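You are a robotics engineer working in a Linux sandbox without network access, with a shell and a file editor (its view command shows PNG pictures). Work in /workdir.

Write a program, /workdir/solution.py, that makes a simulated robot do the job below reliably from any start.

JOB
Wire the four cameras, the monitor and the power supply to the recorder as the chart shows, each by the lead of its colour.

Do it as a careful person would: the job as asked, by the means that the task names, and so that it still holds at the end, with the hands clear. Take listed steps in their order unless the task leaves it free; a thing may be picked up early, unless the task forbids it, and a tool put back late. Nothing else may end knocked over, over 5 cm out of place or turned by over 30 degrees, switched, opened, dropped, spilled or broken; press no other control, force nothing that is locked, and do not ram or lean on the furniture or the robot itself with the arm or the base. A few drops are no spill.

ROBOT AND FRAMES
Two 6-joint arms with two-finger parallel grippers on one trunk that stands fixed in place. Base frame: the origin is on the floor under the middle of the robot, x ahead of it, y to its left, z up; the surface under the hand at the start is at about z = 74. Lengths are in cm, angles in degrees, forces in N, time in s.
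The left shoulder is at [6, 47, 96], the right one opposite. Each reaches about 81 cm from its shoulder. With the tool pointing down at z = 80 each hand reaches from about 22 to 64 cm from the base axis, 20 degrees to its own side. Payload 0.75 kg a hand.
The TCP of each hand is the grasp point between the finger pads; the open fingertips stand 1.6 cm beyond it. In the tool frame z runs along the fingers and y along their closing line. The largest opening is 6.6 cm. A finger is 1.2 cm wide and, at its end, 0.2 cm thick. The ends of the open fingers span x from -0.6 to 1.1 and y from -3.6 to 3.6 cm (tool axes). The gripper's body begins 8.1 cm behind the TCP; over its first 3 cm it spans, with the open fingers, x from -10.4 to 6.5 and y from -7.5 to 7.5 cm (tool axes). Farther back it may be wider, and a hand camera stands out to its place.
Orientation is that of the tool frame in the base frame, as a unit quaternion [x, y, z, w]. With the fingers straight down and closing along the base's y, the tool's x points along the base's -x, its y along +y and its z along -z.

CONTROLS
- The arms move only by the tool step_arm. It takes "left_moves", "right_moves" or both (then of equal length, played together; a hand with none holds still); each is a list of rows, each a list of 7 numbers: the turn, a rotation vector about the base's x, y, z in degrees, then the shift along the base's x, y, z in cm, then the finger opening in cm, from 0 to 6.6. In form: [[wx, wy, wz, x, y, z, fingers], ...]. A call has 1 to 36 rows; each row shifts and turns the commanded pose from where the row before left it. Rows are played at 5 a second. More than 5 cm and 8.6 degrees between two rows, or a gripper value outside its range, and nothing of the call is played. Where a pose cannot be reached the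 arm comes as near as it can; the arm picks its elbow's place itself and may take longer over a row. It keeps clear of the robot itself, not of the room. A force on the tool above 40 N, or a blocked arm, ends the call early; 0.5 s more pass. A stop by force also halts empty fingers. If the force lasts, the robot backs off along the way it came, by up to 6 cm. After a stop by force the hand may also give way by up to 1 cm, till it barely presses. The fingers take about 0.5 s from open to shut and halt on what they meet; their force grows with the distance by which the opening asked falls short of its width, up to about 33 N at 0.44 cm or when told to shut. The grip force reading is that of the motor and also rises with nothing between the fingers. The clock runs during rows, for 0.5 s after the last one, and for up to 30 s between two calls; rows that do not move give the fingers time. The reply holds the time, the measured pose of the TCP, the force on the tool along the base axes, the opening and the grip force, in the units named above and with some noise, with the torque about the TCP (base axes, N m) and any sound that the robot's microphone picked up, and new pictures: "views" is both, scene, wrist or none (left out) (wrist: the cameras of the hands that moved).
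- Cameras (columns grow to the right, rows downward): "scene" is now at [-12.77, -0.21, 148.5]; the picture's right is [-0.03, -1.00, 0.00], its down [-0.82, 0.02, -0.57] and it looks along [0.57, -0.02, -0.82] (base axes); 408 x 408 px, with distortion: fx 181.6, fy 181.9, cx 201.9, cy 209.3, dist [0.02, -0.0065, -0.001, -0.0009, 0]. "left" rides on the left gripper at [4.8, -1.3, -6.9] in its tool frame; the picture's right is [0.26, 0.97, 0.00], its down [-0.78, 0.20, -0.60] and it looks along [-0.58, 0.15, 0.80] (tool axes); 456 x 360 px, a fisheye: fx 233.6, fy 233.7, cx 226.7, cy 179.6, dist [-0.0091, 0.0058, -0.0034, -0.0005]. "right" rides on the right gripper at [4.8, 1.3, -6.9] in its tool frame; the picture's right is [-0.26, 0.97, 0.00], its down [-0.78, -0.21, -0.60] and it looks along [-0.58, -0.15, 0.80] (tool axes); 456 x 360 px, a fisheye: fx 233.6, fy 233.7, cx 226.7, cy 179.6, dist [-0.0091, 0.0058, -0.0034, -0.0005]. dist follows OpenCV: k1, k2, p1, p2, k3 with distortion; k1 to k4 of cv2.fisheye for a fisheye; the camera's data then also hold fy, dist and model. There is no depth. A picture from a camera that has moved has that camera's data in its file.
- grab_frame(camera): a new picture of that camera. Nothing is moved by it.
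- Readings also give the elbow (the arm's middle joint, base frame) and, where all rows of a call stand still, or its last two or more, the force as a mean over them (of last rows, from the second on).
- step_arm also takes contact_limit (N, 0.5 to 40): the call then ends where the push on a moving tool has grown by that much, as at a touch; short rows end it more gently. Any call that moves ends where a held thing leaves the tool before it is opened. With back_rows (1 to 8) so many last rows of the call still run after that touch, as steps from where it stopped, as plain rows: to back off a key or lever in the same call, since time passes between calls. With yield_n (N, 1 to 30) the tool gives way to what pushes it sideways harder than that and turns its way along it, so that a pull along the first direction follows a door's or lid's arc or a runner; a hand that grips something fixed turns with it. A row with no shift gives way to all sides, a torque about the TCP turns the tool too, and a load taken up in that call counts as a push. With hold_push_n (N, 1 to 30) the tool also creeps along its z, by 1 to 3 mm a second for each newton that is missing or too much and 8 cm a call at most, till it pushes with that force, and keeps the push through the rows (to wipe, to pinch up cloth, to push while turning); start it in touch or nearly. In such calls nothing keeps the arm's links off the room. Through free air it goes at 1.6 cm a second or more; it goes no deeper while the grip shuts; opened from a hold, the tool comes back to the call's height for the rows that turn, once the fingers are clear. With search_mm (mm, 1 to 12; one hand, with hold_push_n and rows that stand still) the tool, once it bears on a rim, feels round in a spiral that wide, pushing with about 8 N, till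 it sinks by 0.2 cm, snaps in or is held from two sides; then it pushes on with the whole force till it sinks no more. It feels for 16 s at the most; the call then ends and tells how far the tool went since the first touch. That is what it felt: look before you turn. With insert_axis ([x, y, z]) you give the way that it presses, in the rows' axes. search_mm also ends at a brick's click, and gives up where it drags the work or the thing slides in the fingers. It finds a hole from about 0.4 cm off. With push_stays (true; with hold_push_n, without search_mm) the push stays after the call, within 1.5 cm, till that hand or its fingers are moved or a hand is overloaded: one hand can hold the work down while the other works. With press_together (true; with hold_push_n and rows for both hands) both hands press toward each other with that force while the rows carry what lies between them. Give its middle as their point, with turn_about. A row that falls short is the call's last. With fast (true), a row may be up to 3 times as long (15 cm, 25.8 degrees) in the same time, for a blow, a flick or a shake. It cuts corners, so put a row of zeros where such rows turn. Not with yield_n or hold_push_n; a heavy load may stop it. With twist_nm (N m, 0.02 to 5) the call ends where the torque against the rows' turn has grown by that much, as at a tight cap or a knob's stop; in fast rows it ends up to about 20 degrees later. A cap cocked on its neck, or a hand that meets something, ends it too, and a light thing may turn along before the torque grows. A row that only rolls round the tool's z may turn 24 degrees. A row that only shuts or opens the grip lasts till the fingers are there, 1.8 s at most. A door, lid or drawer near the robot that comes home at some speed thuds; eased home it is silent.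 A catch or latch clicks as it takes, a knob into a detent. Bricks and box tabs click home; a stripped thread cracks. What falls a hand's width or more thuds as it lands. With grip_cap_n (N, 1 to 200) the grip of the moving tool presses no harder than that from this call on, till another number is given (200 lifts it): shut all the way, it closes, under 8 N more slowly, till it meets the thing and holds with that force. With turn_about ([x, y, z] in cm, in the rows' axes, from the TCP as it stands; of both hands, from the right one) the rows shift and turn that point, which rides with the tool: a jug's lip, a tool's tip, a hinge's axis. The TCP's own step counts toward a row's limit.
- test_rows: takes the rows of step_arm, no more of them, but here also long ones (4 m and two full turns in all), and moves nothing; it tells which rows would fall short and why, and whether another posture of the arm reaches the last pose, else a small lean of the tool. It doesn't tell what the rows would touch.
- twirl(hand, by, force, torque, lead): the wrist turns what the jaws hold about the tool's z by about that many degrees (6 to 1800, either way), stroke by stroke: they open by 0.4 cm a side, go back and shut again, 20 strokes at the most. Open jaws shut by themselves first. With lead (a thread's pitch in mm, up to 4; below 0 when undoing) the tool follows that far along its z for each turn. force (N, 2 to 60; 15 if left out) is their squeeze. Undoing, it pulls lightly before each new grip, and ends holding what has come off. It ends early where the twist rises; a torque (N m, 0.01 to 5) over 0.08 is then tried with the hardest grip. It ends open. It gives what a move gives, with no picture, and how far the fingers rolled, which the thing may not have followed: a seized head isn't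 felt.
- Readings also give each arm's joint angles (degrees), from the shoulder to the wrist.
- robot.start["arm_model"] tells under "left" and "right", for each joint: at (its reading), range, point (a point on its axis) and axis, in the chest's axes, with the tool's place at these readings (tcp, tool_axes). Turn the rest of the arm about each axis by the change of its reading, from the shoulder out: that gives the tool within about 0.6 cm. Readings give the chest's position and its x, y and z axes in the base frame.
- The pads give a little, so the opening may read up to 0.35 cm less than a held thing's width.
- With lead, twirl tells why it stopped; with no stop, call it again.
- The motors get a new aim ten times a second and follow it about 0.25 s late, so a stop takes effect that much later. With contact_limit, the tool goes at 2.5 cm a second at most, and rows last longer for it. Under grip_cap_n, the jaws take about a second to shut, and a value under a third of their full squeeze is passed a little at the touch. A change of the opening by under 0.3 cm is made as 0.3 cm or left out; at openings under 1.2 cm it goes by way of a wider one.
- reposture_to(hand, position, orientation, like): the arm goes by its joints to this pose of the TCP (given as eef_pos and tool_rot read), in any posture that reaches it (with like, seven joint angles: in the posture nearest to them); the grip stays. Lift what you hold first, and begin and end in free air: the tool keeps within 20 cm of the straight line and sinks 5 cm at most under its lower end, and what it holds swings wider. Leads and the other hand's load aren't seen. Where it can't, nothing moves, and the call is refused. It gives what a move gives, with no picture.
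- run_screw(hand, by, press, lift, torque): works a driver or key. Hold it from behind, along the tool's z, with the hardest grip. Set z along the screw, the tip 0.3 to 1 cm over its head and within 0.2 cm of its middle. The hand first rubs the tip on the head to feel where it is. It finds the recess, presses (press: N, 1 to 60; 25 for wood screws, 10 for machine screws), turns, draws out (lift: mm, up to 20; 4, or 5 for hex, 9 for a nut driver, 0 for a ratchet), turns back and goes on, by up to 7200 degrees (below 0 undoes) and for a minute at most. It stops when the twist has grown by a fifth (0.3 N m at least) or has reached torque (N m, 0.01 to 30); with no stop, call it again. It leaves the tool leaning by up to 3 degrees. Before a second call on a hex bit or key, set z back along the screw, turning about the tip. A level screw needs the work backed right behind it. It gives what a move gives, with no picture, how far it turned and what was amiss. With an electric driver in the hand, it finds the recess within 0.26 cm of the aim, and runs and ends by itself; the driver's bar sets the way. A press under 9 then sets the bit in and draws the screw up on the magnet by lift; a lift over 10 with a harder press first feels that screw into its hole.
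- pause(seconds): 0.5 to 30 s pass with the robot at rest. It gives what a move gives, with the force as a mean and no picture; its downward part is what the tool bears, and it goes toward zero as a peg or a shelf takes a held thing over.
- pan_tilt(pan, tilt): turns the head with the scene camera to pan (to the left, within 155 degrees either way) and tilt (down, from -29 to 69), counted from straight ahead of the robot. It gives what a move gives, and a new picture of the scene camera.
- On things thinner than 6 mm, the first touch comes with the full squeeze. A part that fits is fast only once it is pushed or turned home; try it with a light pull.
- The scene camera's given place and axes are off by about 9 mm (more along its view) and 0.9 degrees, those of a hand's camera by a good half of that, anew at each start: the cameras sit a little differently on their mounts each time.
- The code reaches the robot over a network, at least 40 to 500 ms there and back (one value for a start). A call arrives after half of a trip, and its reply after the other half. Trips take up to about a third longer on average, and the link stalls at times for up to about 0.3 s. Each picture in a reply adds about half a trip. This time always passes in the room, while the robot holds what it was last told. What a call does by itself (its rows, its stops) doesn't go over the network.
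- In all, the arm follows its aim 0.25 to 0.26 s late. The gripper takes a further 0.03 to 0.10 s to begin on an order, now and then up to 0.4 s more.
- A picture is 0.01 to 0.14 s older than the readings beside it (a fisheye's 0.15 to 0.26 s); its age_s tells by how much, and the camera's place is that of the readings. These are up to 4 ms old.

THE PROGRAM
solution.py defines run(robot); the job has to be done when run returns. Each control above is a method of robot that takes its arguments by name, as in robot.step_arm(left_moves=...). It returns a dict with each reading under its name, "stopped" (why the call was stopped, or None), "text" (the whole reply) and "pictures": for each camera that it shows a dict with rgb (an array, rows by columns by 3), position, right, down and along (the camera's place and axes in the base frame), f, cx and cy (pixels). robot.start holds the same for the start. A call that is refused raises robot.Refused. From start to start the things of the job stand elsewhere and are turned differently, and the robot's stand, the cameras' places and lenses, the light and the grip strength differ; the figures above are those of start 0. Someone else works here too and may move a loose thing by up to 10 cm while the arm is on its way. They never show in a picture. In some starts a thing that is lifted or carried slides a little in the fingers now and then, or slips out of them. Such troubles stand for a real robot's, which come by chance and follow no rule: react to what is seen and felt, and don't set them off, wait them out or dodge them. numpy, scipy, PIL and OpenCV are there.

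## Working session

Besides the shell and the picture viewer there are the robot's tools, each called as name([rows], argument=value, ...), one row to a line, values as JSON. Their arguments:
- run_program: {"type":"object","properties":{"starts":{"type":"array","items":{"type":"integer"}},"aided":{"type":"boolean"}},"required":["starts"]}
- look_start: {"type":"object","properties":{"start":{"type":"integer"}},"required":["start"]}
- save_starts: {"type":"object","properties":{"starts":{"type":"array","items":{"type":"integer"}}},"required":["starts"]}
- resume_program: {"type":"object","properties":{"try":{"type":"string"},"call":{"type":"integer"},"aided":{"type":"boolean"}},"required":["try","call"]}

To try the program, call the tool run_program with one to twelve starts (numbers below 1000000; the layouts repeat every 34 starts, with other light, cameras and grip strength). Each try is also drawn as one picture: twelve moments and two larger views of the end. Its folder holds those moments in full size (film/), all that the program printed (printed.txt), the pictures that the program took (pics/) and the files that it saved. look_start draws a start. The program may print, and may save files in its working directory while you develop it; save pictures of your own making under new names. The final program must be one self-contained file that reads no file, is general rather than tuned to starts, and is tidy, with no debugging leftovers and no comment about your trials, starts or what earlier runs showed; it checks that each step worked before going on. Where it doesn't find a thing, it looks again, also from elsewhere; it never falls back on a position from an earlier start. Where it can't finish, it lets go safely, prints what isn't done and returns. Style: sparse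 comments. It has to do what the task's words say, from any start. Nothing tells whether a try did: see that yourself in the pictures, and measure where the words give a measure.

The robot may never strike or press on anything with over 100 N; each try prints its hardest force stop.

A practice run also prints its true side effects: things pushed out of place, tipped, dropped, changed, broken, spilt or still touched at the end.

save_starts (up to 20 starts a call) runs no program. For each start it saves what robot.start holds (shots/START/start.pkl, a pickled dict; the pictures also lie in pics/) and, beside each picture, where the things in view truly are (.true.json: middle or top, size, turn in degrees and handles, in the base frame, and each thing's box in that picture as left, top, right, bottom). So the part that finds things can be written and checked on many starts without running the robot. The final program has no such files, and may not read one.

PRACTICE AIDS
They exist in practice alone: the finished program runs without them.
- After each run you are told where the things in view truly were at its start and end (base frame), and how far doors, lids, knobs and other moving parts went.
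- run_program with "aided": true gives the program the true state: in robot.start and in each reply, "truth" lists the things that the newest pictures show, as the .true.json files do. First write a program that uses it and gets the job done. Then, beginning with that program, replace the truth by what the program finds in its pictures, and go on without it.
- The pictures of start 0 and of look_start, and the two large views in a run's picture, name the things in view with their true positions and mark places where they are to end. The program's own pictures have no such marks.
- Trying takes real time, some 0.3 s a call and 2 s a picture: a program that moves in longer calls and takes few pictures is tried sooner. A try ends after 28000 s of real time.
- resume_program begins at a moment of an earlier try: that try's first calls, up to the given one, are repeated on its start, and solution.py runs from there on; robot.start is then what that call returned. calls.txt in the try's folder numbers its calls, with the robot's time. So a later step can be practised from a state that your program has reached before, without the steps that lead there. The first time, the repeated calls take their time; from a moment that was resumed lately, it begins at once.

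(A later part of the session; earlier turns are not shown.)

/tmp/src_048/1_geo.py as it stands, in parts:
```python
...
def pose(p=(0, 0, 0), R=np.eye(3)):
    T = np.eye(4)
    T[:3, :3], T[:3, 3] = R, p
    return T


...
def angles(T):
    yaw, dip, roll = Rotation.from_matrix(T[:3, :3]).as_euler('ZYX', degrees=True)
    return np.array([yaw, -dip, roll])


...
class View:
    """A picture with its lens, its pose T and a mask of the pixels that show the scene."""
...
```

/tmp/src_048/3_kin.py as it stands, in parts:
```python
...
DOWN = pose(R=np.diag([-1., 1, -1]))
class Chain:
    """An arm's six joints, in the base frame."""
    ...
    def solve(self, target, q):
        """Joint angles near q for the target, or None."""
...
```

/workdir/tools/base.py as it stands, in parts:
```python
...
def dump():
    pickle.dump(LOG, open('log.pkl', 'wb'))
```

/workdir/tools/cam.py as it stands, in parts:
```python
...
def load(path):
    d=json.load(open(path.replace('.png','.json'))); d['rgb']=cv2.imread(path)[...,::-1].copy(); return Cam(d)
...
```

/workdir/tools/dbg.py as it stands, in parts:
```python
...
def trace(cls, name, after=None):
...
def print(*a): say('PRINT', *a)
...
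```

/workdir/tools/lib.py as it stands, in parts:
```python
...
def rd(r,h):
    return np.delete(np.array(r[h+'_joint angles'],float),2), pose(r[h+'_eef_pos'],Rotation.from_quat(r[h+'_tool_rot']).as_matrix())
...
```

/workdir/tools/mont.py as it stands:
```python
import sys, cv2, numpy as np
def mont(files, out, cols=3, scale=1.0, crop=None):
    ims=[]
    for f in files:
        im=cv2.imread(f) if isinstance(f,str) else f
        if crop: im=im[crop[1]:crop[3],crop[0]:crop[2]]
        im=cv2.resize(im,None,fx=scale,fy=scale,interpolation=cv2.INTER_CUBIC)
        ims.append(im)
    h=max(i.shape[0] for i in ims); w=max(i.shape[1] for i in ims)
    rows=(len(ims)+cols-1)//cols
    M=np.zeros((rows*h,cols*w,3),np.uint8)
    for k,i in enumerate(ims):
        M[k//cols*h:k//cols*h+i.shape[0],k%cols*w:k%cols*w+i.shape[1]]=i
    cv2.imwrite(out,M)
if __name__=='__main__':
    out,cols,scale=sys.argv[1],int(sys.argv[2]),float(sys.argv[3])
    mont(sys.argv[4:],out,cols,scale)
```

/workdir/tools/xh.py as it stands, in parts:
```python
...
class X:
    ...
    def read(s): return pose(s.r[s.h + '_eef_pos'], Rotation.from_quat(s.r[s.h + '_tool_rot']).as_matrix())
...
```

run_program(starts=[100,101,102,103,104,105,106,107,108,109,110,111], aided=false)

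```text
start 100: the program ran to its end; ended at 948 s after 504 calls; force stops 5, the hardest at 47 N; side effects: none; picture: runs/048_start100/film.png
truly, at the start (base frame, cm): green network lead middle [26.7, -10.4, 74.3]; green network plug middle [25.2, 11.9, 74.6], turned 7.0 degrees; green network plug middle [27.4, -32.6, 74.6], turned -178.0 degrees; white video lead middle [27.9, 4.6, 74.3]; white video plug middle [26.6, 26.7, 74.6], turned 4.0 degrees; white video plug middle [28.7, -17.4, 74.6], turned -177.0 degrees; red network lead middle [30.8, -3.2, 74.3]; red network plug middle [31.6, 19.0, 74.6], turned -8.0 degrees; red network plug middle [32.2, -25.3, 74.6], turned -175.0 degrees; blue network lead middle [38.0, 1.4, 74.3]; blue network plug middle [39.3, 23.7, 74.6], turned -3.0 degrees; blue network plug middle [36.6, -20.8, 74.6], turned 177.0 degrees; black power lead middle [47.6, -16.7, 74.3]; black power plug middle [49.0, 5.3, 74.6], turned -13.0 degrees; black power plug middle [48.3, -38.7, 74.6], turned 179.0 degrees; yellow network lead middle [41.5, -15.0, 74.3]
truly, at the end (base frame, cm): green network lead middle [37.2, 5.3, 76.0]; green network plug middle [48.7, 10.0, 77.8], turned -91.0 degrees; green network plug middle [48.7, -1.1, 77.8], turned -90.0 degrees; white video lead middle [38.3, 14.7, 75.9]; white video plug middle [48.5, 25.9, 77.7], turned -89.0 degrees; white video plug middle [48.5, 2.9, 77.8], turned -91.0 degrees; red network lead middle [38.3, 5.8, 75.8]; red network plug middle [48.7, 17.4, 77.8], turned -90.0 degrees; red network plug middle [48.7, -4.7, 77.8], turned -89.0 degrees; blue network lead middle [38.1, -19.9, 75.8]; blue network plug middle [48.7, -30.5, 77.8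], turned -90.0 degrees; black power lead middle [38.5, -27.8, 76.5]; black power plug middle [48.4, -39.1, 77.7], turned -89.0 degrees; yellow network lead middle [37.1, -16.5, 75.9]; speed dome box middle [38.3, 57.3, 72.0], turned -93.0 degrees
the blue plug slipped out
the right hand was held up
the green plug sits badly in the fingers
all twelve plugs are home

start 101: the program ran to its end; ended at 1774 s after 868 calls; force stops 23, the hardest at 61 N; side effects: none; picture: runs/048_start101/film.png
truly, at the start (base frame, cm): green network lead middle [21.1, 10.0, 74.3]; green network plug middle [20.9, 32.2, 74.6], turned 1.0 degrees; green network plug middle [21.3, -12.3, 74.6], turned -179.0 degrees; white video lead middle [36.6, 22.1, 74.4]; white video plug middle [31.8, 43.6, 74.6], turned 13.0 degrees; white video plug middle [41.3, 0.5, 75.2], turned -168.0 degrees; red network lead middle [25.8, 17.4, 74.3]; red network plug middle [26.8, 39.7, 74.6], turned -2.0 degrees; red network plug middle [24.8, -4.8, 74.6], turned 178.0 degrees; blue network lead middle [39.7, 3.6, 74.4]; blue network plug middle [35.1, 24.6, 74.7], turned 29.0 degrees; blue network plug middle [39.8, -18.5, 74.6], turned -179.0 degrees; black power lead middle [37.1, 3.9, 74.6]; black power plug middle [38.9, 25.8, 74.8], turned -8.0 degrees; black power plug middle [37.1, -18.2, 74.6], turned -179.0 degrees; yellow network lead middle [40.9, 15.3, 74.4]
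truly, at the end (base frame, cm): green network lead middle [35.3, 24.7, 75.6]; green network plug middle [43.7, 30.0, 77.8], turned -92.0 degrees; green network plug middle [43.7, 18.9, 77.8], turned -90.0 degrees; white video lead middle [37.6, 29.0, 77.2]; white video plug middle [43.5, 45.9, 77.8], turned -86.0 degrees; white video plug middle [43.4, 22.8, 77.7], turned -87.0 degrees; red network lead middle [33.3, 26.0, 76.3]; red network plug middle [43.7, 37.4, 77.8], turned -89.0 degrees; red network plug middle [43.7, 15.3, 77.8], turned -91.0 degrees; blue network lead middle [36.8, 5.9, 76.8]; blue network plug middle [43.6, 11.8, 77.8], turned -93.0 degrees; blue network plug middle [43.7, -10.4, 77.8], turned -92.0 degrees; black power lead middle [33.1, -7.0, 76.5]; black power plug middle [43.4, 4.2, 77.9], turned 88.0 degrees; yellow network lead middle [33.6, 3.9, 75.9]; yellow network plug middle [43.7, 8.1, 77.8], turned -89.0 degrees
the grip on the green lead is 0.00 cm wide
the grip on the black lead is 0.00 cm wide
the black plug sits badly in the fingers
the grip on the black lead is 0.08 cm wide
the left hand was held up
the left hand was held up
the left hand was held up
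the left hand was held up
the green plug sits badly in the fingers
the black plug sits badly in the fingers
the black plug is not where it seemed to be
the grip on the black lead is 0.00 cm wide
the grip on the black lead is 0.00 cm wide
the black plug is not where it seemed to be
there is no room for the hand
the black plug is not where it seemed to be
the black plug sits badly in the fingers
all twelve plugs are home

start 102: the program ran to its end; ended at 920 s after 497 calls; force stops 10, the hardest at 60 N; side effects: none; picture: runs/048_start102/film.png
truly, at the start (base frame, cm): green network lead middle [26.2, -1.2, 74.3]; green network plug middle [25.8, 21.1, 74.6], turned 1.0 degrees; green network plug middle [26.5, -23.4, 74.6], turned -179.0 degrees; white video lead middle [30.1, -0.5, 74.3]; white video plug middle [30.1, 21.6, 74.6], turned 0.0 degrees; white video plug middle [30.1, -22.6, 74.6], turned 180.0 degrees; red network lead middle [42.4, 1.0, 74.4]; red network plug middle [37.2, 22.6, 74.6], turned 12.0 degrees; red network plug middle [48.6, -20.3, 74.7], turned -161.0 degrees; blue network lead middle [42.8, -18.9, 74.5]; blue network plug middle [36.1, 2.3, 74.6], turned 19.0 degrees; blue network plug middle [48.2, -40.5, 74.6], turned -169.0 degrees; black power lead middle [42.4, -11.6, 74.5]; black power plug middle [48.6, 9.4, 74.7], turned -23.0 degrees; black power plug middle [40.6, -33.3, 74.6], turned -179.0 degrees; yellow network lead middle [46.5, -5.8, 74.3]
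truly, at the end (base frame, cm): green network lead middle [39.1, 0.7, 76.9]; green network plug middle [48.7, 10.0, 77.8], turned -88.0 degrees; green network plug middle [48.7, -1.2, 77.8], turned -88.0 degrees; white video lead middle [38.2, 14.7, 75.7]; white video plug middle [48.5, 25.9, 77.7], turned -86.0 degrees; white video plug middle [48.4, 3.0, 77.7], turned -94.0 degrees; red network lead middle [38.9, 4.3, 75.8]; red network plug middle [48.7, 17.4, 77.8], turned -88.0 degrees; red network plug middle [48.7, -4.8, 77.8], turned -88.0 degrees; blue network lead middle [39.2, -16.4, 76.8]; blue network plug middle [48.7, -30.4, 77.8], turned -92.0 degrees; black power lead middle [40.8, -25.1, 76.6]; black power plug middle [48.5, -38.9, 77.7], turned -92.0 degrees; yellow network lead middle [38.8, -13.1, 75.8]; speed dome box middle [38.3, 57.3, 72.0], turned -93.0 degrees
the red plug does not go into CH 2
the red plug is not where it seemed to be
the red plug slipped out
the white plug sits badly in the fingers
there is no room for the hand
there is no room for the hand
all twelve plugs are home

start 103: the program ran to its end; ended at 718 s after 414 calls; force stops 10, the hardest at 45 N; side effects: none; picture: runs/048_start103/film.png
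truly, at the start (base frame, cm): green network lead middle [30.1, -14.1, 74.3]; green network plug middle [28.6, 8.1, 74.6], turned 6.0 degrees; green network plug middle [30.0, -36.3, 74.6], turned 177.0 degrees; white video lead middle [31.2, 1.1, 74.4]; white video plug middle [32.0, 23.0, 74.6], turned -3.0 degrees; white video plug middle [29.3, -20.9, 74.7], turned 172.0 degrees; red network lead middle [33.9, -7.3, 74.3]; red network plug middle [37.5, 14.7, 74.6], turned -13.0 degrees; red network plug middle [32.8, -29.4, 74.6], turned -179.0 degrees; blue network lead middle [37.2, -17.9, 74.3]; blue network plug middle [36.7, 4.3, 74.6], turned 5.0 degrees; blue network plug middle [36.6, -40.1, 74.6], turned 178.0 degrees; black power lead middle [40.9, -0.8, 74.3]; black power plug middle [37.9, 20.8, 74.6], turned 17.0 degrees; black power plug middle [40.6, -22.9, 74.6], turned 177.0 degrees; yellow network lead middle [46.1, -5.3, 74.3]
truly, at the end (base frame, cm): green network lead middle [37.2, 5.2, 75.9]; green network plug middle [48.7, 10.0, 77.8], turned -91.0 degrees; green network plug middle [48.7, -1.1, 77.8], turned -89.0 degrees; white video lead middle [38.3, 14.7, 75.9]; white video plug middle [48.5, 26.0, 77.7], turned -90.0 degrees; white video plug middle [48.5, 2.9, 77.8], turned -92.0 degrees; red network lead middle [38.3, 6.0, 75.8]; red network plug middle [48.7, 17.5, 77.8], turned -90.0 degrees; red network plug middle [48.7, -4.8, 77.8], turned -88.0 degrees; blue network lead middle [38.2, -20.3, 76.0]; blue network plug middle [48.7, -8.3, 77.8], turned -89.0 degrees; blue network plug middle [48.7, -30.5, 77.8], turned -91.0 degrees; black power lead middle [38.1, -27.8, 76.0]; black power plug middle [48.5, -16.0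, 77.8], turned -88.0 degrees; black power plug middle [48.5, -39.0, 77.7], turned -91.0 degrees; yellow network lead middle [37.4, -17.9, 76.0]
the black plug does not go into supply
the red plug sits badly in the fingers
all twelve plugs are home

start 104: the program ran to its end; ended at 1134 s after 502 calls; force stops 3, the hardest at 43 N; side effects: none; picture: runs/048_start104/film.png
truly, at the start (base frame, cm): green network lead middle [26.2, -6.1, 74.3]; green network plug middle [26.1, 16.2, 74.6], turned 0.0 degrees; green network plug middle [26.4, -28.3, 74.6], turned -178.0 degrees; white video lead middle [29.8, -0.7, 74.3]; white video plug middle [30.1, 21.4, 74.6], turned 0.0 degrees; white video plug middle [27.8, -22.6, 74.6], turned 171.0 degrees; red network lead middle [32.1, -11.5, 74.3]; red network plug middle [32.1, 10.8, 74.6], turned -1.0 degrees; red network plug middle [31.6, -33.7, 74.6], turned 178.0 degrees; blue network lead middle [35.8, 3.2, 74.3]; blue network plug middle [35.3, 25.5, 74.6], turned 1.0 degrees; blue network plug middle [36.3, -19.0, 74.6], turned -179.0 degrees; black power lead middle [47.5, -7.8, 74.3]; black power plug middle [48.3, 14.3, 74.6], turned -2.0 degrees; black power plug middle [46.9, -29.8, 74.6], turned 178.0 degrees; yellow network lead middle [45.1, 4.8, 74.3]
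truly, at the end (base frame, cm): green network lead middle [37.2, 5.3, 76.0]; green network plug middle [48.7, 10.1, 77.8], turned -92.0 degrees; white video lead middle [38.3, 14.7, 75.9]; white video plug middle [48.5, 26.0, 77.8], turned -90.0 degrees; white video plug middle [48.5, 3.0, 77.8], turned -92.0 degrees; red network lead middle [38.5, 5.3, 75.6]; red network plug middle [48.7, 17.5, 77.8], turned -89.0 degrees; blue network lead middle [39.8, -16.5, 76.1]; blue network plug middle [48.7, -30.5, 77.8], turned -91.0 degrees; black power lead middle [38.3, -28.1, 76.3]; black power plug middle [48.5, -39.0, 77.7], turned -90.0 degrees; yellow network lead middle [39.9, -12.6, 76.1]; yellow network plug middle [48.7, -23.0, 77.8], turned -90.0 degrees; speed dome box middle [38.3, 57.3, 72.0], turned -93.0 degrees
the right hand was held up
the grip on the yellow plug is 0.00 cm wide
the blue plug is not where it seemed to be
the right hand was held up
the red plug is not where it seemed to be
the red plug is not where it seemed to be
the red plug is not where it seemed to be
the red plug is not where it seemed to be
all twelve plugs are home

start 105: the program ran to its end; ended at 1033 s after 511 calls; force stops 5, the hardest at 51 N; side effects: none; picture: runs/048_start105/film.png
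truly, at the start (base frame, cm): green network lead middle [25.1, 1.9, 74.3]; green network plug middle [24.7, 24.2, 74.6], turned 1.0 degrees; green network plug middle [25.4, -20.3, 74.6], turned -179.0 degrees; white video lead middle [30.8, 10.8, 74.4]; white video plug middle [32.9, 32.7, 74.6], turned -9.0 degrees; white video plug middle [31.1, -11.1, 74.7], turned -172.0 degrees; red network lead middle [31.1, 2.1, 74.3]; red network plug middle [34.5, 24.0, 74.6], turned -13.0 degrees; red network plug middle [29.2, -20.1, 74.6], turned 176.0 degrees; blue network lead middle [35.6, -0.6, 74.4]; blue network plug middle [39.2, 21.3, 74.6], turned -8.0 degrees; blue network plug middle [32.0, -22.5, 74.6], turned 173.0 degrees; black power lead middle [37.6, -5.3, 74.3]; black power plug middle [34.5, 16.4, 74.6], turned 11.0 degrees; black power plug middle [40.0, -27.3, 74.6], turned -173.0 degrees; yellow network lead middle [43.1, 11.8, 74.3]
truly, at the end (base frame, cm): green network lead middle [37.2, 15.3, 76.0]; green network plug middle [48.7, 20.0, 77.8], turned -91.0 degrees; green network plug middle [48.7, 8.9, 77.9], turned -92.0 degrees; white video lead middle [38.6, 24.2, 76.0]; white video plug middle [48.5, 36.0, 77.7], turned -90.0 degrees; white video plug middle [48.5, 13.0, 77.8], turned -93.0 degrees; red network lead middle [38.9, 17.0, 75.7]; red network plug middle [48.7, 27.5, 77.8], turned -91.0 degrees; red network plug middle [48.7, 5.3, 77.8], turned -90.0 degrees; blue network lead middle [38.2, -9.6, 75.8]; blue network plug middle [48.7, 1.7, 77.8], turned -91.0 degrees; blue network plug middle [48.7, -20.5, 77.8], turned -89.0 degrees; black power lead middle [38.1, -16.9, 76.2]; black power plug middle [48.5, -6.0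, 77.8], turned -88.0 degrees; black power plug middle [48.4, -29.0, 77.7], turned -91.0 degrees; yellow network lead middle [37.8, -10.8, 76.2]
there is no room for the hand
there is no room for the hand
the black plug sits badly in the fingers
the black plug sits badly in the fingers
the white plug sits badly in the fingers
all twelve plugs are home

start 106: the program ran to its end; ended at 645 s after 302 calls; force stops 4, the hardest at 60 N; side effects: none; picture: runs/048_start106/film.png
truly, at the start (base frame, cm): green network lead middle [25.6, -9.2, 74.3]; green network plug middle [25.8, 13.1, 74.6], turned 0.0 degrees; green network plug middle [25.5, -31.4, 74.6], turned -179.0 degrees; white video lead middle [31.0, 2.6, 74.6]; white video plug middle [30.4, 24.5, 74.6], turned 7.0 degrees; white video plug middle [29.9, -19.3, 74.7], turned 180.0 degrees; red network lead middle [30.6, -4.5, 74.5]; red network plug middle [33.4, 17.5, 74.8], turned 86.0 degrees; red network plug middle [26.6, -26.4, 74.7], turned 78.0 degrees; blue network lead middle [36.0, -15.9, 74.3]; blue network plug middle [35.5, 6.3, 74.6], turned 1.0 degrees; blue network plug middle [36.6, -38.2, 74.6], turned -179.0 degrees; black power lead middle [45.6, -13.6, 74.3]; black power plug middle [45.2, 8.4, 74.6], turned 1.0 degrees; black power plug middle [46.1, -35.7, 74.6], turned -179.0 degrees; yellow network lead middle [40.1, 0.2, 74.3]
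truly, at the end (base frame, cm): green network lead middle [25.5, -9.0, 74.3]; green network plug middle [25.8, 13.2, 74.6], turned 1.0 degrees; green network plug middle [25.5, -31.3, 74.6], turned -177.0 degrees; white video lead middle [36.5, 7.7, 75.3]; white video plug middle [37.6, 28.8, 75.0], turned 146.0 degrees; white video plug middle [44.0, -11.7, 75.0], turned 32.0 degrees; red network lead middle [38.4, 6.4, 76.0]; red network plug middle [48.7, 17.5, 77.8], turned -89.0 degrees; red network plug middle [48.7, -4.8, 77.8], turned -89.0 degrees; blue network lead middle [38.2, -20.3, 75.9]; blue network plug middle [48.7, -8.3, 77.8], turned -89.0 degrees; blue network plug middle [48.7, -30.5, 77.8], turned -90.0 degrees; black power lead middle [38.2, -27.8, 76.0]; black power plug middle [48.5, -39.0, 77.8], turned -90.0 degrees; yellow network lead middle [37.1, -17.0, 75.9]; speed dome box middle [38.3, 57.3, 72.0], turned -93.0 degrees
the grip on the red plug is 1.10 cm wide
the red plug slipped out
the left hand cannot reach
the left hand cannot reach
the left hand cannot reach
the left hand cannot reach
the left hand cannot reach
the left hand cannot reach
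the left hand cannot reach
the left hand cannot reach
the left hand cannot reach
the left hand cannot reach
the left hand cannot reach
the left hand cannot reach
the left hand cannot reach
the left hand cannot reach
the left hand cannot reach
the left hand cannot reach
the left hand cannot reach
the left hand cannot reach
the left hand cannot reach
the left hand cannot reach
the left hand cannot reach
the left hand cannot reach
the left hand cannot reach
the left hand cannot reach
the left hand cannot reach
the left hand cannot reach
the left hand cannot reach
the left hand cannot reach
the left hand cannot reach
the left hand cannot reach
the left hand cannot reach
the left hand cannot reach
the left hand cannot reach
the left hand cannot reach
the left hand cannot reach
the left hand cannot reach
the left hand cannot reach
the left hand cannot reach
the left hand cannot reach
the left hand cannot reach
the left hand cannot reach
the left hand cannot reach
the left hand cannot reach
the left hand cannot reach
the left hand cannot reach
the left hand cannot reach
the left hand cannot reach
the left hand cannot reach
the left hand cannot reach
the left hand cannot reach
the left hand cannot reach
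the left hand cannot reach
the left hand cannot reach
the left hand cannot reach
the left hand cannot reach
the left hand cannot reach
the left hand cannot reach
the left hand cannot reach
the left hand cannot reach
the left hand cannot reach
the left hand cannot reach
the left hand cannot reach
the left hand cannot reach
the left hand cannot reach
the left hand cannot reach
the left hand cannot reach
the left hand cannot reach
the left hand cannot reach
the left hand cannot reach
the left hand cannot reach
the left hand cannot reach
the left hand cannot reach
the left hand cannot reach
the left hand cannot reach
the left hand cannot reach
the left hand cannot reach
the left hand cannot reach
the left hand cannot reach
the left hand cannot reach
the left hand cannot reach
the left hand cannot reach
the left hand cannot reach
the left hand cannot reach
the left hand cannot reach
the left hand cannot reach
the left hand cannot reach
the left hand cannot reach
not connected: monitor, CAM B, VIDEO, CH 1

start 107: the program ran to its end; ended at 753 s after 389 calls; force stops 3, the hardest at 40 N; side effects: none; picture: runs/048_start107/film.png
truly, at the start (base frame, cm): green network lead middle [25.6, 1.8, 74.3]; green network plug middle [24.5, 24.1, 74.6], turned 3.0 degrees; green network plug middle [26.8, -20.4, 74.6], turned -177.0 degrees; white video lead middle [30.1, 9.5, 74.3]; white video plug middle [30.1, 31.5, 74.6], turned 0.0 degrees; white video plug middle [30.1, -12.6, 74.6], turned 180.0 degrees; red network lead middle [32.3, -6.8, 74.3]; red network plug middle [32.8, 15.4, 74.6], turned -1.0 degrees; red network plug middle [31.7, -29.1, 74.6], turned 179.0 degrees; blue network lead middle [34.7, 0.4, 74.3]; blue network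 plug middle [36.3, 22.6, 74.6], turned -4.0 degrees; blue network plug middle [33.0, -21.8, 74.6], turned 176.0 degrees; black power lead middle [45.7, -6.9, 74.3]; black power plug middle [44.6, 14.9, 75.1], turned 10.0 degrees; black power plug middle [42.7, -28.7, 74.6], turned 167.0 degrees; yellow network lead middle [41.6, 3.0, 74.3]
truly, at the end (base frame, cm): green network lead middle [37.2, 15.4, 76.0]; green network plug middle [48.7, 20.0, 77.8], turned -91.0 degrees; green network plug middle [48.7, 8.9, 77.8], turned -91.0 degrees; white video lead middle [38.3, 24.7, 75.9]; white video plug middle [48.5, 36.0, 77.7], turned -89.0 degrees; white video plug middle [48.5, 13.0, 77.8], turned -92.0 degrees; red network lead middle [38.2, 16.3, 75.8]; red network plug middle [48.7, 27.5, 77.8], turned -89.0 degrees; red network plug middle [48.7, 5.3, 77.8], turned -92.0 degrees; blue network lead middle [38.0, -9.7, 76.4]; blue network plug middle [48.7, 1.7, 77.8], turned -92.0 degrees; blue network plug middle [48.7, -20.5, 77.8], turned -91.0 degrees; black power lead middle [38.0, -17.9, 76.1]; black power plug middle [48.5, -6.0, 77.8], turned -88.0 degrees; black power plug middle [48.5, -29.0, 77.8], turned -91.0 degrees; yellow network lead middle [37.1, -7.4, 75.8]
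the white plug sits badly in the fingers
all twelve plugs are home

start 108: the program ran to its end; ended at 1075 s after 561 calls; force stops 10, the hardest at 44 N; side effects: none; picture: runs/048_start108/film.png
truly, at the start (base frame, cm): green network lead middle [22.0, -4.8, 74.3]; green network plug middle [19.7, 17.3, 74.6], turned 6.0 degrees; green network plug middle [24.4, -26.9, 74.6], turned -174.0 degrees; white video lead middle [25.1, 4.5, 74.3]; white video plug middle [25.1, 26.5, 74.6], turned 0.0 degrees; white video plug middle [25.1, -17.6, 74.6], turned 180.0 degrees; red network lead middle [28.8, -1.2, 74.3]; red network plug middle [28.9, 21.1, 74.6], turned 0.0 degrees; red network plug middle [28.6, -23.4, 74.6], turned 180.0 degrees; blue network lead middle [36.7, -7.3, 74.3]; blue network plug middle [30.9, 14.2, 74.6], turned 11.0 degrees; blue network plug middle [42.7, -28.7, 74.6], turned -167.0 degrees; black power lead middle [34.5, -12.7, 74.4]; black power plug middle [34.7, 9.3, 74.7], turned -5.0 degrees; black power plug middle [37.0, -34.5, 74.6], turned -172.0 degrees; yellow network lead middle [35.8, 5.8, 74.5]
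truly, at the end (base frame, cm): green network lead middle [32.2, 9.9, 75.9]; green network plug middle [43.7, 15.0, 77.8], turned -90.0 degrees; green network plug middle [43.7, 3.8, 77.8], turned -88.0 degrees; white video lead middle [33.5, 17.9, 76.5]; white video plug middle [43.5, 31.0, 77.7], turned -90.0 degrees; white video plug middle [43.5, 7.9, 77.7], turned -91.0 degrees; red network lead middle [33.3, 11.2, 75.8]; red network plug middle [43.8, 22.5, 77.8], turned -90.0 degrees; red network plug middle [43.7, 0.3, 77.8], turned -89.0 degrees; blue network lead middle [33.9, -16.0, 75.9]; blue network plug middle [43.7, -3.3, 77.8], turned -91.0 degrees; blue network plug middle [43.7, -25.6, 77.8], turned -89.0 degrees; black power lead middle [33.1, -22.9, 76.1]; black power plug middle [43.5, -11.0, 77.8], turned -87.0 degrees; black power plug middle [43.4, -34.0, 77.7], turned -89.0 degrees; yellow network lead middle [32.3, -11.0, 75.8]
there is no room for the hand
there is no room for the hand
the grip on the yellow plug is 0.44 cm wide
the yellow plug is not where it seemed to be
all twelve plugs are home

start 109: the program ran to its end; ended at 946 s after 542 calls; force stops 14, the hardest at 52 N; side effects: none; picture: runs/048_start109/film.png
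truly, at the start (base frame, cm): green network lead middle [20.3, 1.4, 74.3]; green network plug middle [20.8, 23.7, 74.6], turned -1.0 degrees; green network plug middle [19.8, -20.8, 74.6], turned 179.0 degrees; white video lead middle [25.7, 8.5, 74.3]; white video plug middle [25.7, 30.5, 74.6], turned 0.0 degrees; white video plug middle [25.5, -13.6, 74.6], turned 180.0 degrees; red network lead middle [39.4, 9.9, 74.3]; red network plug middle [35.7, 31.9, 74.6], turned 10.0 degrees; red network plug middle [43.1, -12.0, 74.6], turned -170.0 degrees; blue network lead middle [29.3, 1.1, 74.3]; blue network plug middle [28.1, 23.3, 74.6], turned 3.0 degrees; blue network plug middle [30.5, -21.1, 74.6], turned -177.0 degrees; black power lead middle [39.2, -9.2, 74.4]; black power plug middle [32.8, 11.8, 74.7], turned 24.0 degrees; black power plug middle [43.7, -30.8, 74.6], turned -169.0 degrees; yellow network lead middle [36.8, 0.7, 74.3]
truly, at the end (base frame, cm): green network lead middle [32.2, 9.8, 76.0]; green network plug middle [43.7, 15.0, 77.8], turned -90.0 degrees; green network plug middle [43.7, 3.8, 77.8], turned -88.0 degrees; white video lead middle [33.4, 19.8, 75.8]; white video plug middle [43.6, 31.0, 77.8], turned -90.0 degrees; white video plug middle [43.5, 7.9, 77.8], turned -92.0 degrees; red network lead middle [37.1, 5.9, 76.8]; red network plug middle [43.6, 22.4, 77.8], turned -88.0 degrees; red network plug middle [43.6, 0.2, 77.8], turned -88.0 degrees; blue network lead middle [33.1, -15.0, 76.3]; blue network plug middle [43.7, -3.3, 77.8], turned -89.0 degrees; blue network plug middle [43.7, -25.5, 77.8], turned -90.0 degrees; black power lead middle [33.0, -22.8, 76.1]; black power plug middle [43.4, -10.9, 77.7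], turned -90.0 degrees; black power plug middle [43.4, -34.0, 77.7], turned -91.0 degrees; yellow network lead middle [32.2, -11.5, 75.9]
there is no room for the hand
the yellow plug does not go into CH 4
the yellow plug does not go into CH 4
the grip on the green lead is 0.00 cm wide
all twelve plugs are home

start 110: the program ran to its end; ended at 866 s after 442 calls; force stops 0; side effects: none; picture: runs/048_start110/film.png
truly, at the start (base frame, cm): green network lead middle [26.9, -6.0, 74.3]; green network plug middle [26.1, 16.2, 74.6], turned 2.0 degrees; green network plug middle [27.6, -28.3, 74.6], turned -178.0 degrees; white video lead middle [29.4, 2.2, 74.3]; white video plug middle [29.4, 24.3, 74.6], turned 0.0 degrees; white video plug middle [29.4, -19.8, 74.6], turned -180.0 degrees; red network lead middle [31.8, -7.4, 74.3]; red network plug middle [31.5, 14.8, 74.6], turned 1.0 degrees; red network plug middle [31.9, -29.7, 74.6], turned -179.0 degrees; blue network lead middle [36.4, -16.8, 74.3]; blue network plug middle [35.9, 5.4, 74.6], turned 1.0 degrees; blue network plug middle [37.0, -39.1, 74.6], turned -179.0 degrees; black power lead middle [47.5, -9.2, 74.3]; black power plug middle [47.8, 12.9, 74.6], turned -1.0 degrees; black power plug middle [47.3, -31.3, 74.6], turned 179.0 degrees; yellow network lead middle [41.6, 3.2, 74.3]
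truly, at the end (base frame, cm): green network lead middle [37.2, 5.1, 76.0]; green network plug middle [48.7, 10.0, 77.8], turned -90.0 degrees; green network plug middle [48.7, -1.2, 77.8], turned -89.0 degrees; white video lead middle [38.3, 14.6, 75.9]; white video plug middle [48.4, 25.9, 77.7], turned -89.0 degrees; white video plug middle [48.5, 2.9, 77.8], turned -91.0 degrees; red network lead middle [38.3, 6.0, 75.8]; red network plug middle [48.8, 17.5, 77.8], turned -90.0 degrees; blue network lead middle [38.1, -20.0, 75.9]; blue network plug middle [48.7, -30.5, 77.8], turned -90.0 degrees; black power lead middle [38.2, -28.3, 75.9]; black power plug middle [48.5, -39.0, 77.7], turned -90.0 degrees; yellow network lead middle [37.1, -16.9, 75.8]; yellow network plug middle [48.7, -23.1, 77.8], turned -89.0 degrees; speed dome box middle [38.3, 57.3, 72.0], turned -93.0 degrees
the yellow plug slipped out
the yellow plug is not where it seemed to be
the yellow plug sits badly in the fingers
the white plug is not where it seemed to be
the white plug is not where it seemed to be
the white plug is not where it seemed to be
all twelve plugs are home

start 111: the program ran to its end; ended at 892 s after 494 calls; force stops 4, the hardest at 50 N; side effects: none; picture: runs/048_start111/film.png
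truly, at the start (base frame, cm): green network lead middle [20.7, -11.5, 74.3]; green network plug middle [21.4, 10.8, 74.6], turned -2.0 degrees; green network plug middle [20.1, -33.7, 74.6], turned 178.0 degrees; white video lead middle [29.5, 4.9, 74.3]; white video plug middle [34.4, 26.4, 74.6], turned -13.0 degrees; white video plug middle [25.8, -16.9, 74.6], turned 174.0 degrees; red network lead middle [26.0, -1.8, 74.3]; red network plug middle [28.6, 20.4, 74.6], turned -6.0 degrees; red network plug middle [23.5, -23.9, 74.6], turned 175.0 degrees; blue network lead middle [42.0, -5.5, 74.3]; blue network plug middle [42.0, 16.8, 74.6], turned 0.0 degrees; blue network plug middle [41.9, -27.7, 74.6], turned 180.0 degrees; black power lead middle [37.9, -14.4, 74.4]; black power plug middle [34.4, 7.4, 74.7], turned 11.0 degrees; black power plug middle [41.0, -36.2, 74.6], turned -173.0 degrees; yellow network lead middle [35.9, -3.6, 74.3]
truly, at the end (base frame, cm): green network lead middle [32.2, 5.1, 75.9]; green network plug middle [43.7, 10.0, 77.8], turned -91.0 degrees; green network plug middle [43.7, -1.2, 77.8], turned -89.0 degrees; white video lead middle [33.4, 14.6, 75.6]; white video plug middle [43.5, 25.9, 77.7], turned -89.0 degrees; white video plug middle [43.5, 2.9, 77.7], turned -91.0 degrees; red network lead middle [33.3, 6.2, 75.9]; red network plug middle [43.7, 17.5, 77.8], turned -90.0 degrees; blue network lead middle [33.1, -19.9, 76.1]; blue network plug middle [43.7, -30.5, 77.8], turned -91.0 degrees; black power lead middle [33.1, -27.8, 76.2]; black power plug middle [43.5, -39.0, 77.8], turned -91.0 degrees; yellow network lead middle [32.1, -16.6, 76.0]; speed dome box middle [33.3, 57.3, 72.0], turned -93.0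 degrees
the blue plug sits badly in the fingers
the yellow plug slipped out
the white plug is not where it seemed to be
the white plug is not where it seemed to be
there is no room for the hand
there is no room for the hand
all twelve plugs are home
```

```bash
cd /workdir; ls runs/048_start106 runs/048_start106/pics | head -20; tail -22 runs/048_start106/calls.txt | cut -c1-330; ls runs/048_start106/pics | tail -6; cat runs/048_start106/pics/$(ls runs/048_start106/pics | grep json | tail -1) | cut -c1-600
```

```text
runs/048_start106:
calls.txt
film
film.png
pics
printed.txt
solution.py

runs/048_start106/pics:
000_left.json
000_left.png
000_right.json
000_right.png
000_scene.json
000_scene.png
005_left.json
005_left.png
008_left.json
008_left.png
010_left.json
281 586.0 s step_arm
282 588.3 s step_arm
283 590.3 s step_arm
284 591.8 s step_arm
285 595.5 s step_arm
286 595.9 s grab_frame
287 598.3 s step_arm
288 598.6 s grab_frame
289 611.3 s step_arm
290 612.8 s step_arm
291 613.2 s grab_frame
292 615.3 s step_arm
293 615.7 s grab_frame
294 621.2 s step_arm
295 622.5 s step_arm
296 623.9 s step_arm
297 629.2 s step_arm
298 630.8 s step_arm
299 633.1 s step_arm
300 635.1 s step_arm
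301 644.4 s step_arm
302 644.8 s grab_frame
338_left.json
338_left.png
340_left.json
340_left.png
349_left.json
349_left.png
{"position": [37.11, 16.07, 86.65], "right": [-0.2585, 0.9626, -0.0814], "down": [0.496, 0.2046, 0.844], "along": [0.829, 0.1778, -0.5303], "f": 233.6, "cx": 226.7, "cy": 179.6, "fy": 233.7, "dist": [-0.0091, 0.0058, -0.0034, -0.0005], "model": "fisheye", "age_s": 0.201}
```

View /workdir/runs/048_start106/film.png

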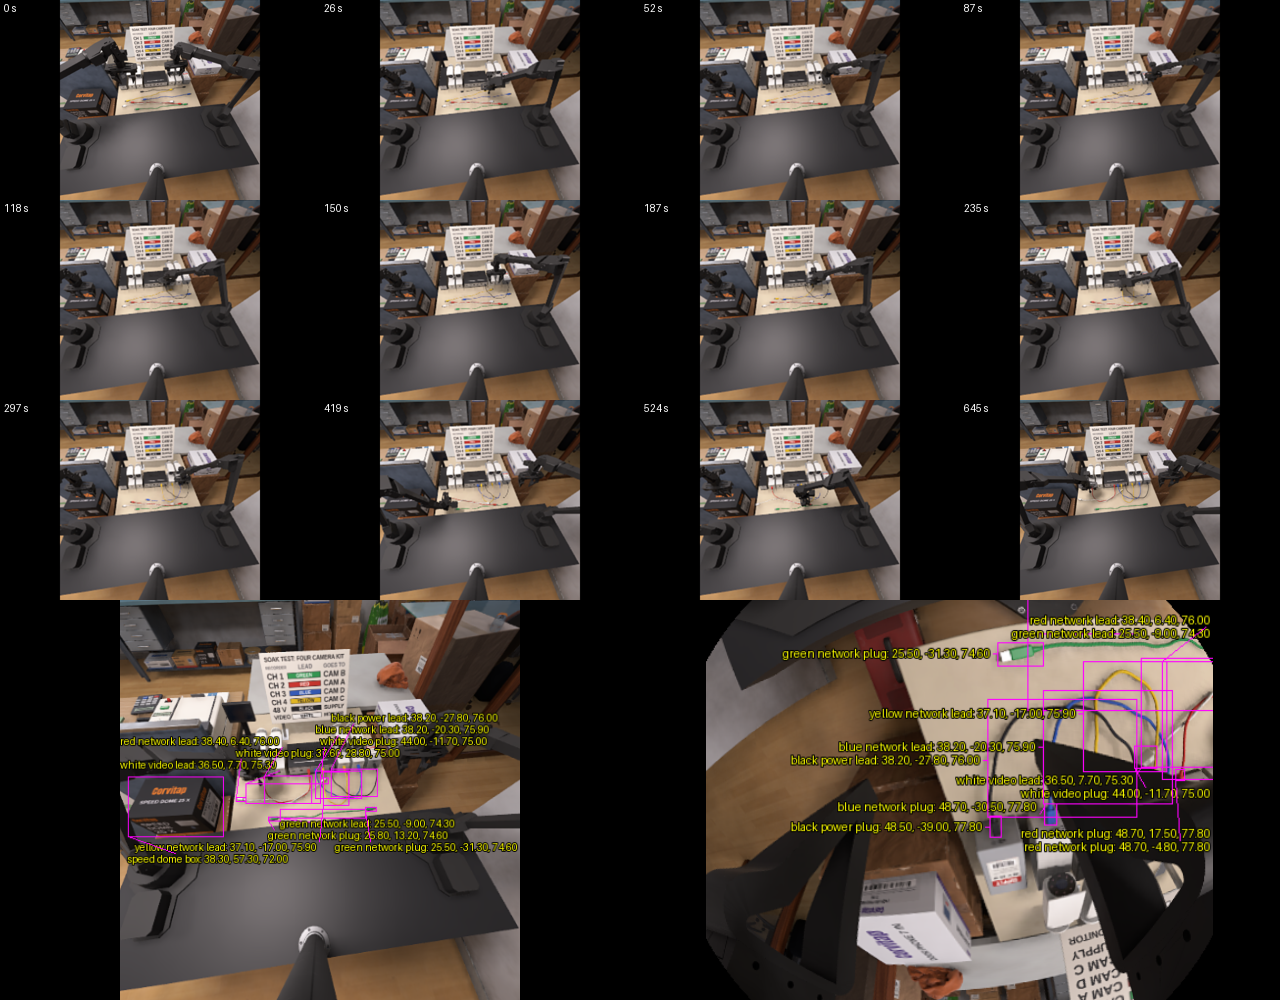

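```bash
cd /workdir; cat > solution.py <<'P'
import pickle
def run(robot):
    s=robot.start
    for k in ('left_joint angles','left_eef_pos','left_tool_rot','right_joint angles','left_grip_width'): print(k,s[k])
    pickle.dump({k:v for k,v in s.items() if k!='pictures'},open('state.pkl','wb'))
P
python3 - <<'P'
exec(open('/workdir/tools/lib.py').read())
import json
s=pickle.load(open('shots/4/start.pkl','rb')); ch=Chain(s,'left'); print(ch.range.T)
def cam(f):
    j=json.load(open(f)); u,_,vt=np.linalg.svd(np.array([j['right'],j['down'],j['along']]).T); return pose(j['position'],u@vt)
p=s['pictures']['left']; M=inv(rd(s,'left')[1])@View(p).stated
for f in sorted(glob.glob('runs/048_start106/pics/*left.json'))[-6:]:
    T=cam(f)@inv(M); print(f[-13:],T[:3,3],angles(T@DOWN))
    seen=[]
    for seed in itertools.product((40,),(25,),(85,),(0,80,-80),(60,-40),(0,120,-120)):
        q=ch.solve(T,np.array(seed,float))
        if q is not None and not any(norm(q-x)<3 for x in seen):
            seen.append(q); sl=min((q-ch.range[:,0]).min(),(ch.range[:,1]-q).min())
            if sl>-15: print('    ',q.round(),round(sl))
P
```

```text
[[-175. -104.    2. -175. -105. -175.]
 [ 175.   70.  178.  175.  126.  175.]]
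320_left.json [34.5  23.21 76.78] [80.76  5.47  0.06]
     [ 42.  27. 113.  -7.  42. 128.] 43
     [ 42.  27. 113. 173. -43. -52.] 2
     [  42.   27.  113. -187.  -43.  -52.] -12
332_left.json [32.41 19.65 91.02] [  2.1  -12.41  -0.46]
     [ 41.  15. 100.   9.  74.  40.] 52
     [  41.   16.  100.  189.  -74. -140.] -14
     [  41.   16.  100. -171.  -74. -140.] 4
334_left.json [39.97 19.76 91.11] [ 0.75 -9.81 -0.3 ]
     [36. 25. 85.  6. 78. 35.] 45
     [  36.   25.   85.  186.  -78. -145.] -11
     [  36.   25.   85. -174.  -78. -145.] 1
338_left.json [41.55 24.94 79.8 ] [-116.42    4.89  -13.05]
     [ 29.  35.  92.   6.  66. -91.] 35
     [  29.   35.   92. -174.  -66.   89.] 1
     [ 29.  35.  92. 186. -66.  89.] -11
340_left.json [41.31 23.98 77.03] [-115.39    4.1   -12.66]
     [ 31.  39.  92.   6.  62. -88.] 31
     [  31.   39.   91. -174.  -62.   92.] 1
     [ 31.  39.  91. 186. -62.  92.] -11
349_left.json [44.14 17.5  82.01] [ 0.76 21.77  0.91]
     [ 44.  29. 101. -26.  39.  64.] 41
     [  44.   29.  100.  154.  -39. -116.] 21
```

resume_program(try="048_start106", call=302, aided=true)

```text
start 106: the program ran to its end; ended at 645 s after 0 calls; force stops 4, the hardest at 60 N; side effects: none; picture: runs/049_start106/film.png
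truly, at the start (base frame, cm): green network lead middle [25.6, -9.2, 74.3]; green network plug middle [25.8, 13.1, 74.6], turned 0.0 degrees; green network plug middle [25.5, -31.4, 74.6], turned -179.0 degrees; white video lead middle [31.0, 2.6, 74.6]; white video plug middle [30.4, 24.5, 74.6], turned 7.0 degrees; white video plug middle [29.9, -19.3, 74.7], turned 180.0 degrees; red network lead middle [30.6, -4.5, 74.5]; red network plug middle [33.4, 17.5, 74.8], turned 86.0 degrees; red network plug middle [26.6, -26.4, 74.7], turned 78.0 degrees; blue network lead middle [36.0, -15.9, 74.3]; blue network plug middle [35.5, 6.3, 74.6], turned 1.0 degrees; blue network plug middle [36.6, -38.2, 74.6], turned -179.0 degrees; black power lead middle [45.6, -13.6, 74.3]; black power plug middle [45.2, 8.4, 74.6], turned 1.0 degrees; black power plug middle [46.1, -35.7, 74.6], turned -179.0 degrees; yellow network lead middle [40.1, 0.2, 74.3]
truly, at the end (base frame, cm): green network lead middle [25.5, -9.0, 74.3]; green network plug middle [25.8, 13.2, 74.6], turned 1.0 degrees; green network plug middle [25.5, -31.3, 74.6], turned -177.0 degrees; white video lead middle [36.5, 7.7, 75.3]; white video plug middle [37.6, 28.8, 75.0], turned 146.0 degrees; white video plug middle [44.0, -11.7, 75.0], turned 32.0 degrees; red network lead middle [38.4, 6.4, 76.0]; red network plug middle [48.7, 17.5, 77.8], turned -89.0 degrees; red network plug middle [48.7, -4.8, 77.8], turned -89.0 degrees; blue network lead middle [38.2, -20.3, 75.9]; blue network plug middle [48.7, -8.3, 77.8], turned -89.0 degrees; blue network plug middle [48.7, -30.5, 77.8], turned -90.0 degrees; black power lead middle [38.2, -27.8, 76.0]; black power plug middle [48.5, -39.0,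 77.8], turned -90.0 degrees; yellow network lead middle [37.1, -17.0, 75.9]; speed dome box middle [38.3, 57.3, 72.0], turned -93.0 degrees
left_joint angles [44.4, 28.4, 0.0, 100.8, 154.1, -38.7, -115.9]
left_eef_pos [43.93, 17.46, 82.03]
left_tool_rot [-0.009, 0.982, 0.008, 0.188]
right_joint angles [16.0, -26.4, 0.0, 129.6, 5.4, 76.1, 14.9]
left_grip_width 6.61
```

```bash
cd /workdir; python3 - <<'P'
import glob,pickle,numpy as np
for d in sorted(glob.glob('runs/038_start*')+glob.glob('runs/04[06]_start*')):
    C=pickle.load(open(d+'/calls.pkl','rb')); out=[]
    for i,(n,k,r) in enumerate(C):
        for h in ('left','right'):
            q=r.get(h+'_joint angles')
            if q and n=='step_arm' and h+'_moves' in k and (q[5]<12 or abs(q[4])>100): out.append('%d%s(%d %d %d)'%(i,h[0],q[4],q[5],q[6]))
    T=open(d+'/trace.txt').read()
    if out or 'cannot reach' in T: print(d[5:],T.count('PRINT the left hand cannot')+T.count('PRINT the right hand cannot'),len(out),' '.join(out[:8]))
P
cat runs/03[78]_start*/trace.txt runs/04[06]_start*/trace.txt | grep PRINT | sed 's/.*PRINT //; s/[0-9.]\+ cm/N/; s/green\|red\|blue\|yellow/NET/; s/left\|right/H/; s/into .*//' | sort | uniq -c | sort -rn | head -24; cat runs/048*/printed.txt | grep -v "cannot reach" | sed 's/[0-9.]\+ cm/N/; s/green\|red\|blue\|yellow/NET/; s/left\|right/H/; s/into .*//' | sort | uniq -c | sort -rn
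```

```text
038_start1 0 2 176r(-37 10 48) 180r(-45 10 55)
038_start11 0 7 304r(-36 11 46) 305r(-36 11 46) 306r(-36 10 45) 307r(-59 9 69) 308r(-52 10 63) 309r(-28 8 34) 312r(-35 11 44)
038_start4 0 4 203l(-119 37 68) 204l(-124 39 75) 205l(-124 39 75) 206l(-114 35 63)
038_start6 0 13 283r(-115 16 141) 285r(-118 16 141) 286r(-120 15 142) 287r(-121 16 143) 288r(-129 23 155) 289r(-130 23 155) 290r(-129 23 154) 291r(-134 28 161)
038_start9 0 14 130r(-55 10 65) 175r(-59 11 75) 177r(-149 24 165) 179r(-151 23 165) 180r(-154 23 166) 181r(-156 23 169) 182r(-156 30 171) 183r(-156 31 171)
040_start18 0 6 26r(-103 13 47) 28r(-122 14 64) 29r(-118 14 59) 30r(-119 14 60) 32r(-101 21 61) 33r(-100 22 60)
040_start31 0 8 722l(148 26 -84) 723l(153 31 -90) 724l(153 31 -90) 725l(135 17 -70) 776l(-149 31 76) 777l(-153 35 82) 778l(-153 35 82) 779l(-145 27 72)
040_start9 0 23 102r(-48 11 58) 121r(-103 31 154) 122r(-103 31 154) 123r(-104 31 154) 126r(-112 16 134) 127r(-139 22 162) 128r(-140 22 163) 167r(-46 11 56)
046_start6 0 3 160r(-120 13 56) 161r(-122 12 58) 162r(-123 12 59)
     41 all twelve plugs are home
     16 the NET plug sits badly in the fingers
     16 CH 3: the NET plug is not where it seemed to be
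     12 supply: the black plug sits badly in the fingers
     11 the grip on the white lead is N wide
      9 CAM A: the grip on the NET plug is N wide
      8 there is no room for the hand
      8 the NET plug is not where it seemed to be
      8 monitor: the white lead is not where it seemed to be
      8 monitor: no hand can take the white lead to a free place
      8 VIDEO: the white lead is not in sight
      7 the NET plug slipped out
      6 the white plug sits badly in the fingers
      6 the white lead is not where it seemed to be
      6 the black plug is not where it seemed to be
      6 the H hand was held up
      6 CH 2: the grip on the NET plug is N wide
      6 CAM C: the grip on the NET plug is N wide
      5 the grip on the NET plug is N wide
      5 the black plug sits badly in the fingers
      5 monitor: the white lead is not in sight
      5 48 V: the black plug sits badly in the fingers
      4 the grip on the NET lead is N wide
      4 VIDEO: the white plug sits badly in the fingers
     11 all twelve plugs are home
     10 there is no room for the hand
      8 the NET plug is not where it seemed to be
      7 the H hand was held up
      5 the white plug is not where it seemed to be
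      5 the black plug sits badly in the fingers
      5 the NET plug slipped out
      5 the NET plug sits badly in the fingers
      4 the grip on the black lead is N wide
      3 the white plug sits badly in the fingers
      3 the grip on the NET plug is N wide
      3 the black plug is not where it seemed to be
      3 the NET plug does not go 
      2 the grip on the NET lead is N wide
      1 the black plug does not go 
      1 not connected: monitor, CAM B, VIDEO, CH 1
```

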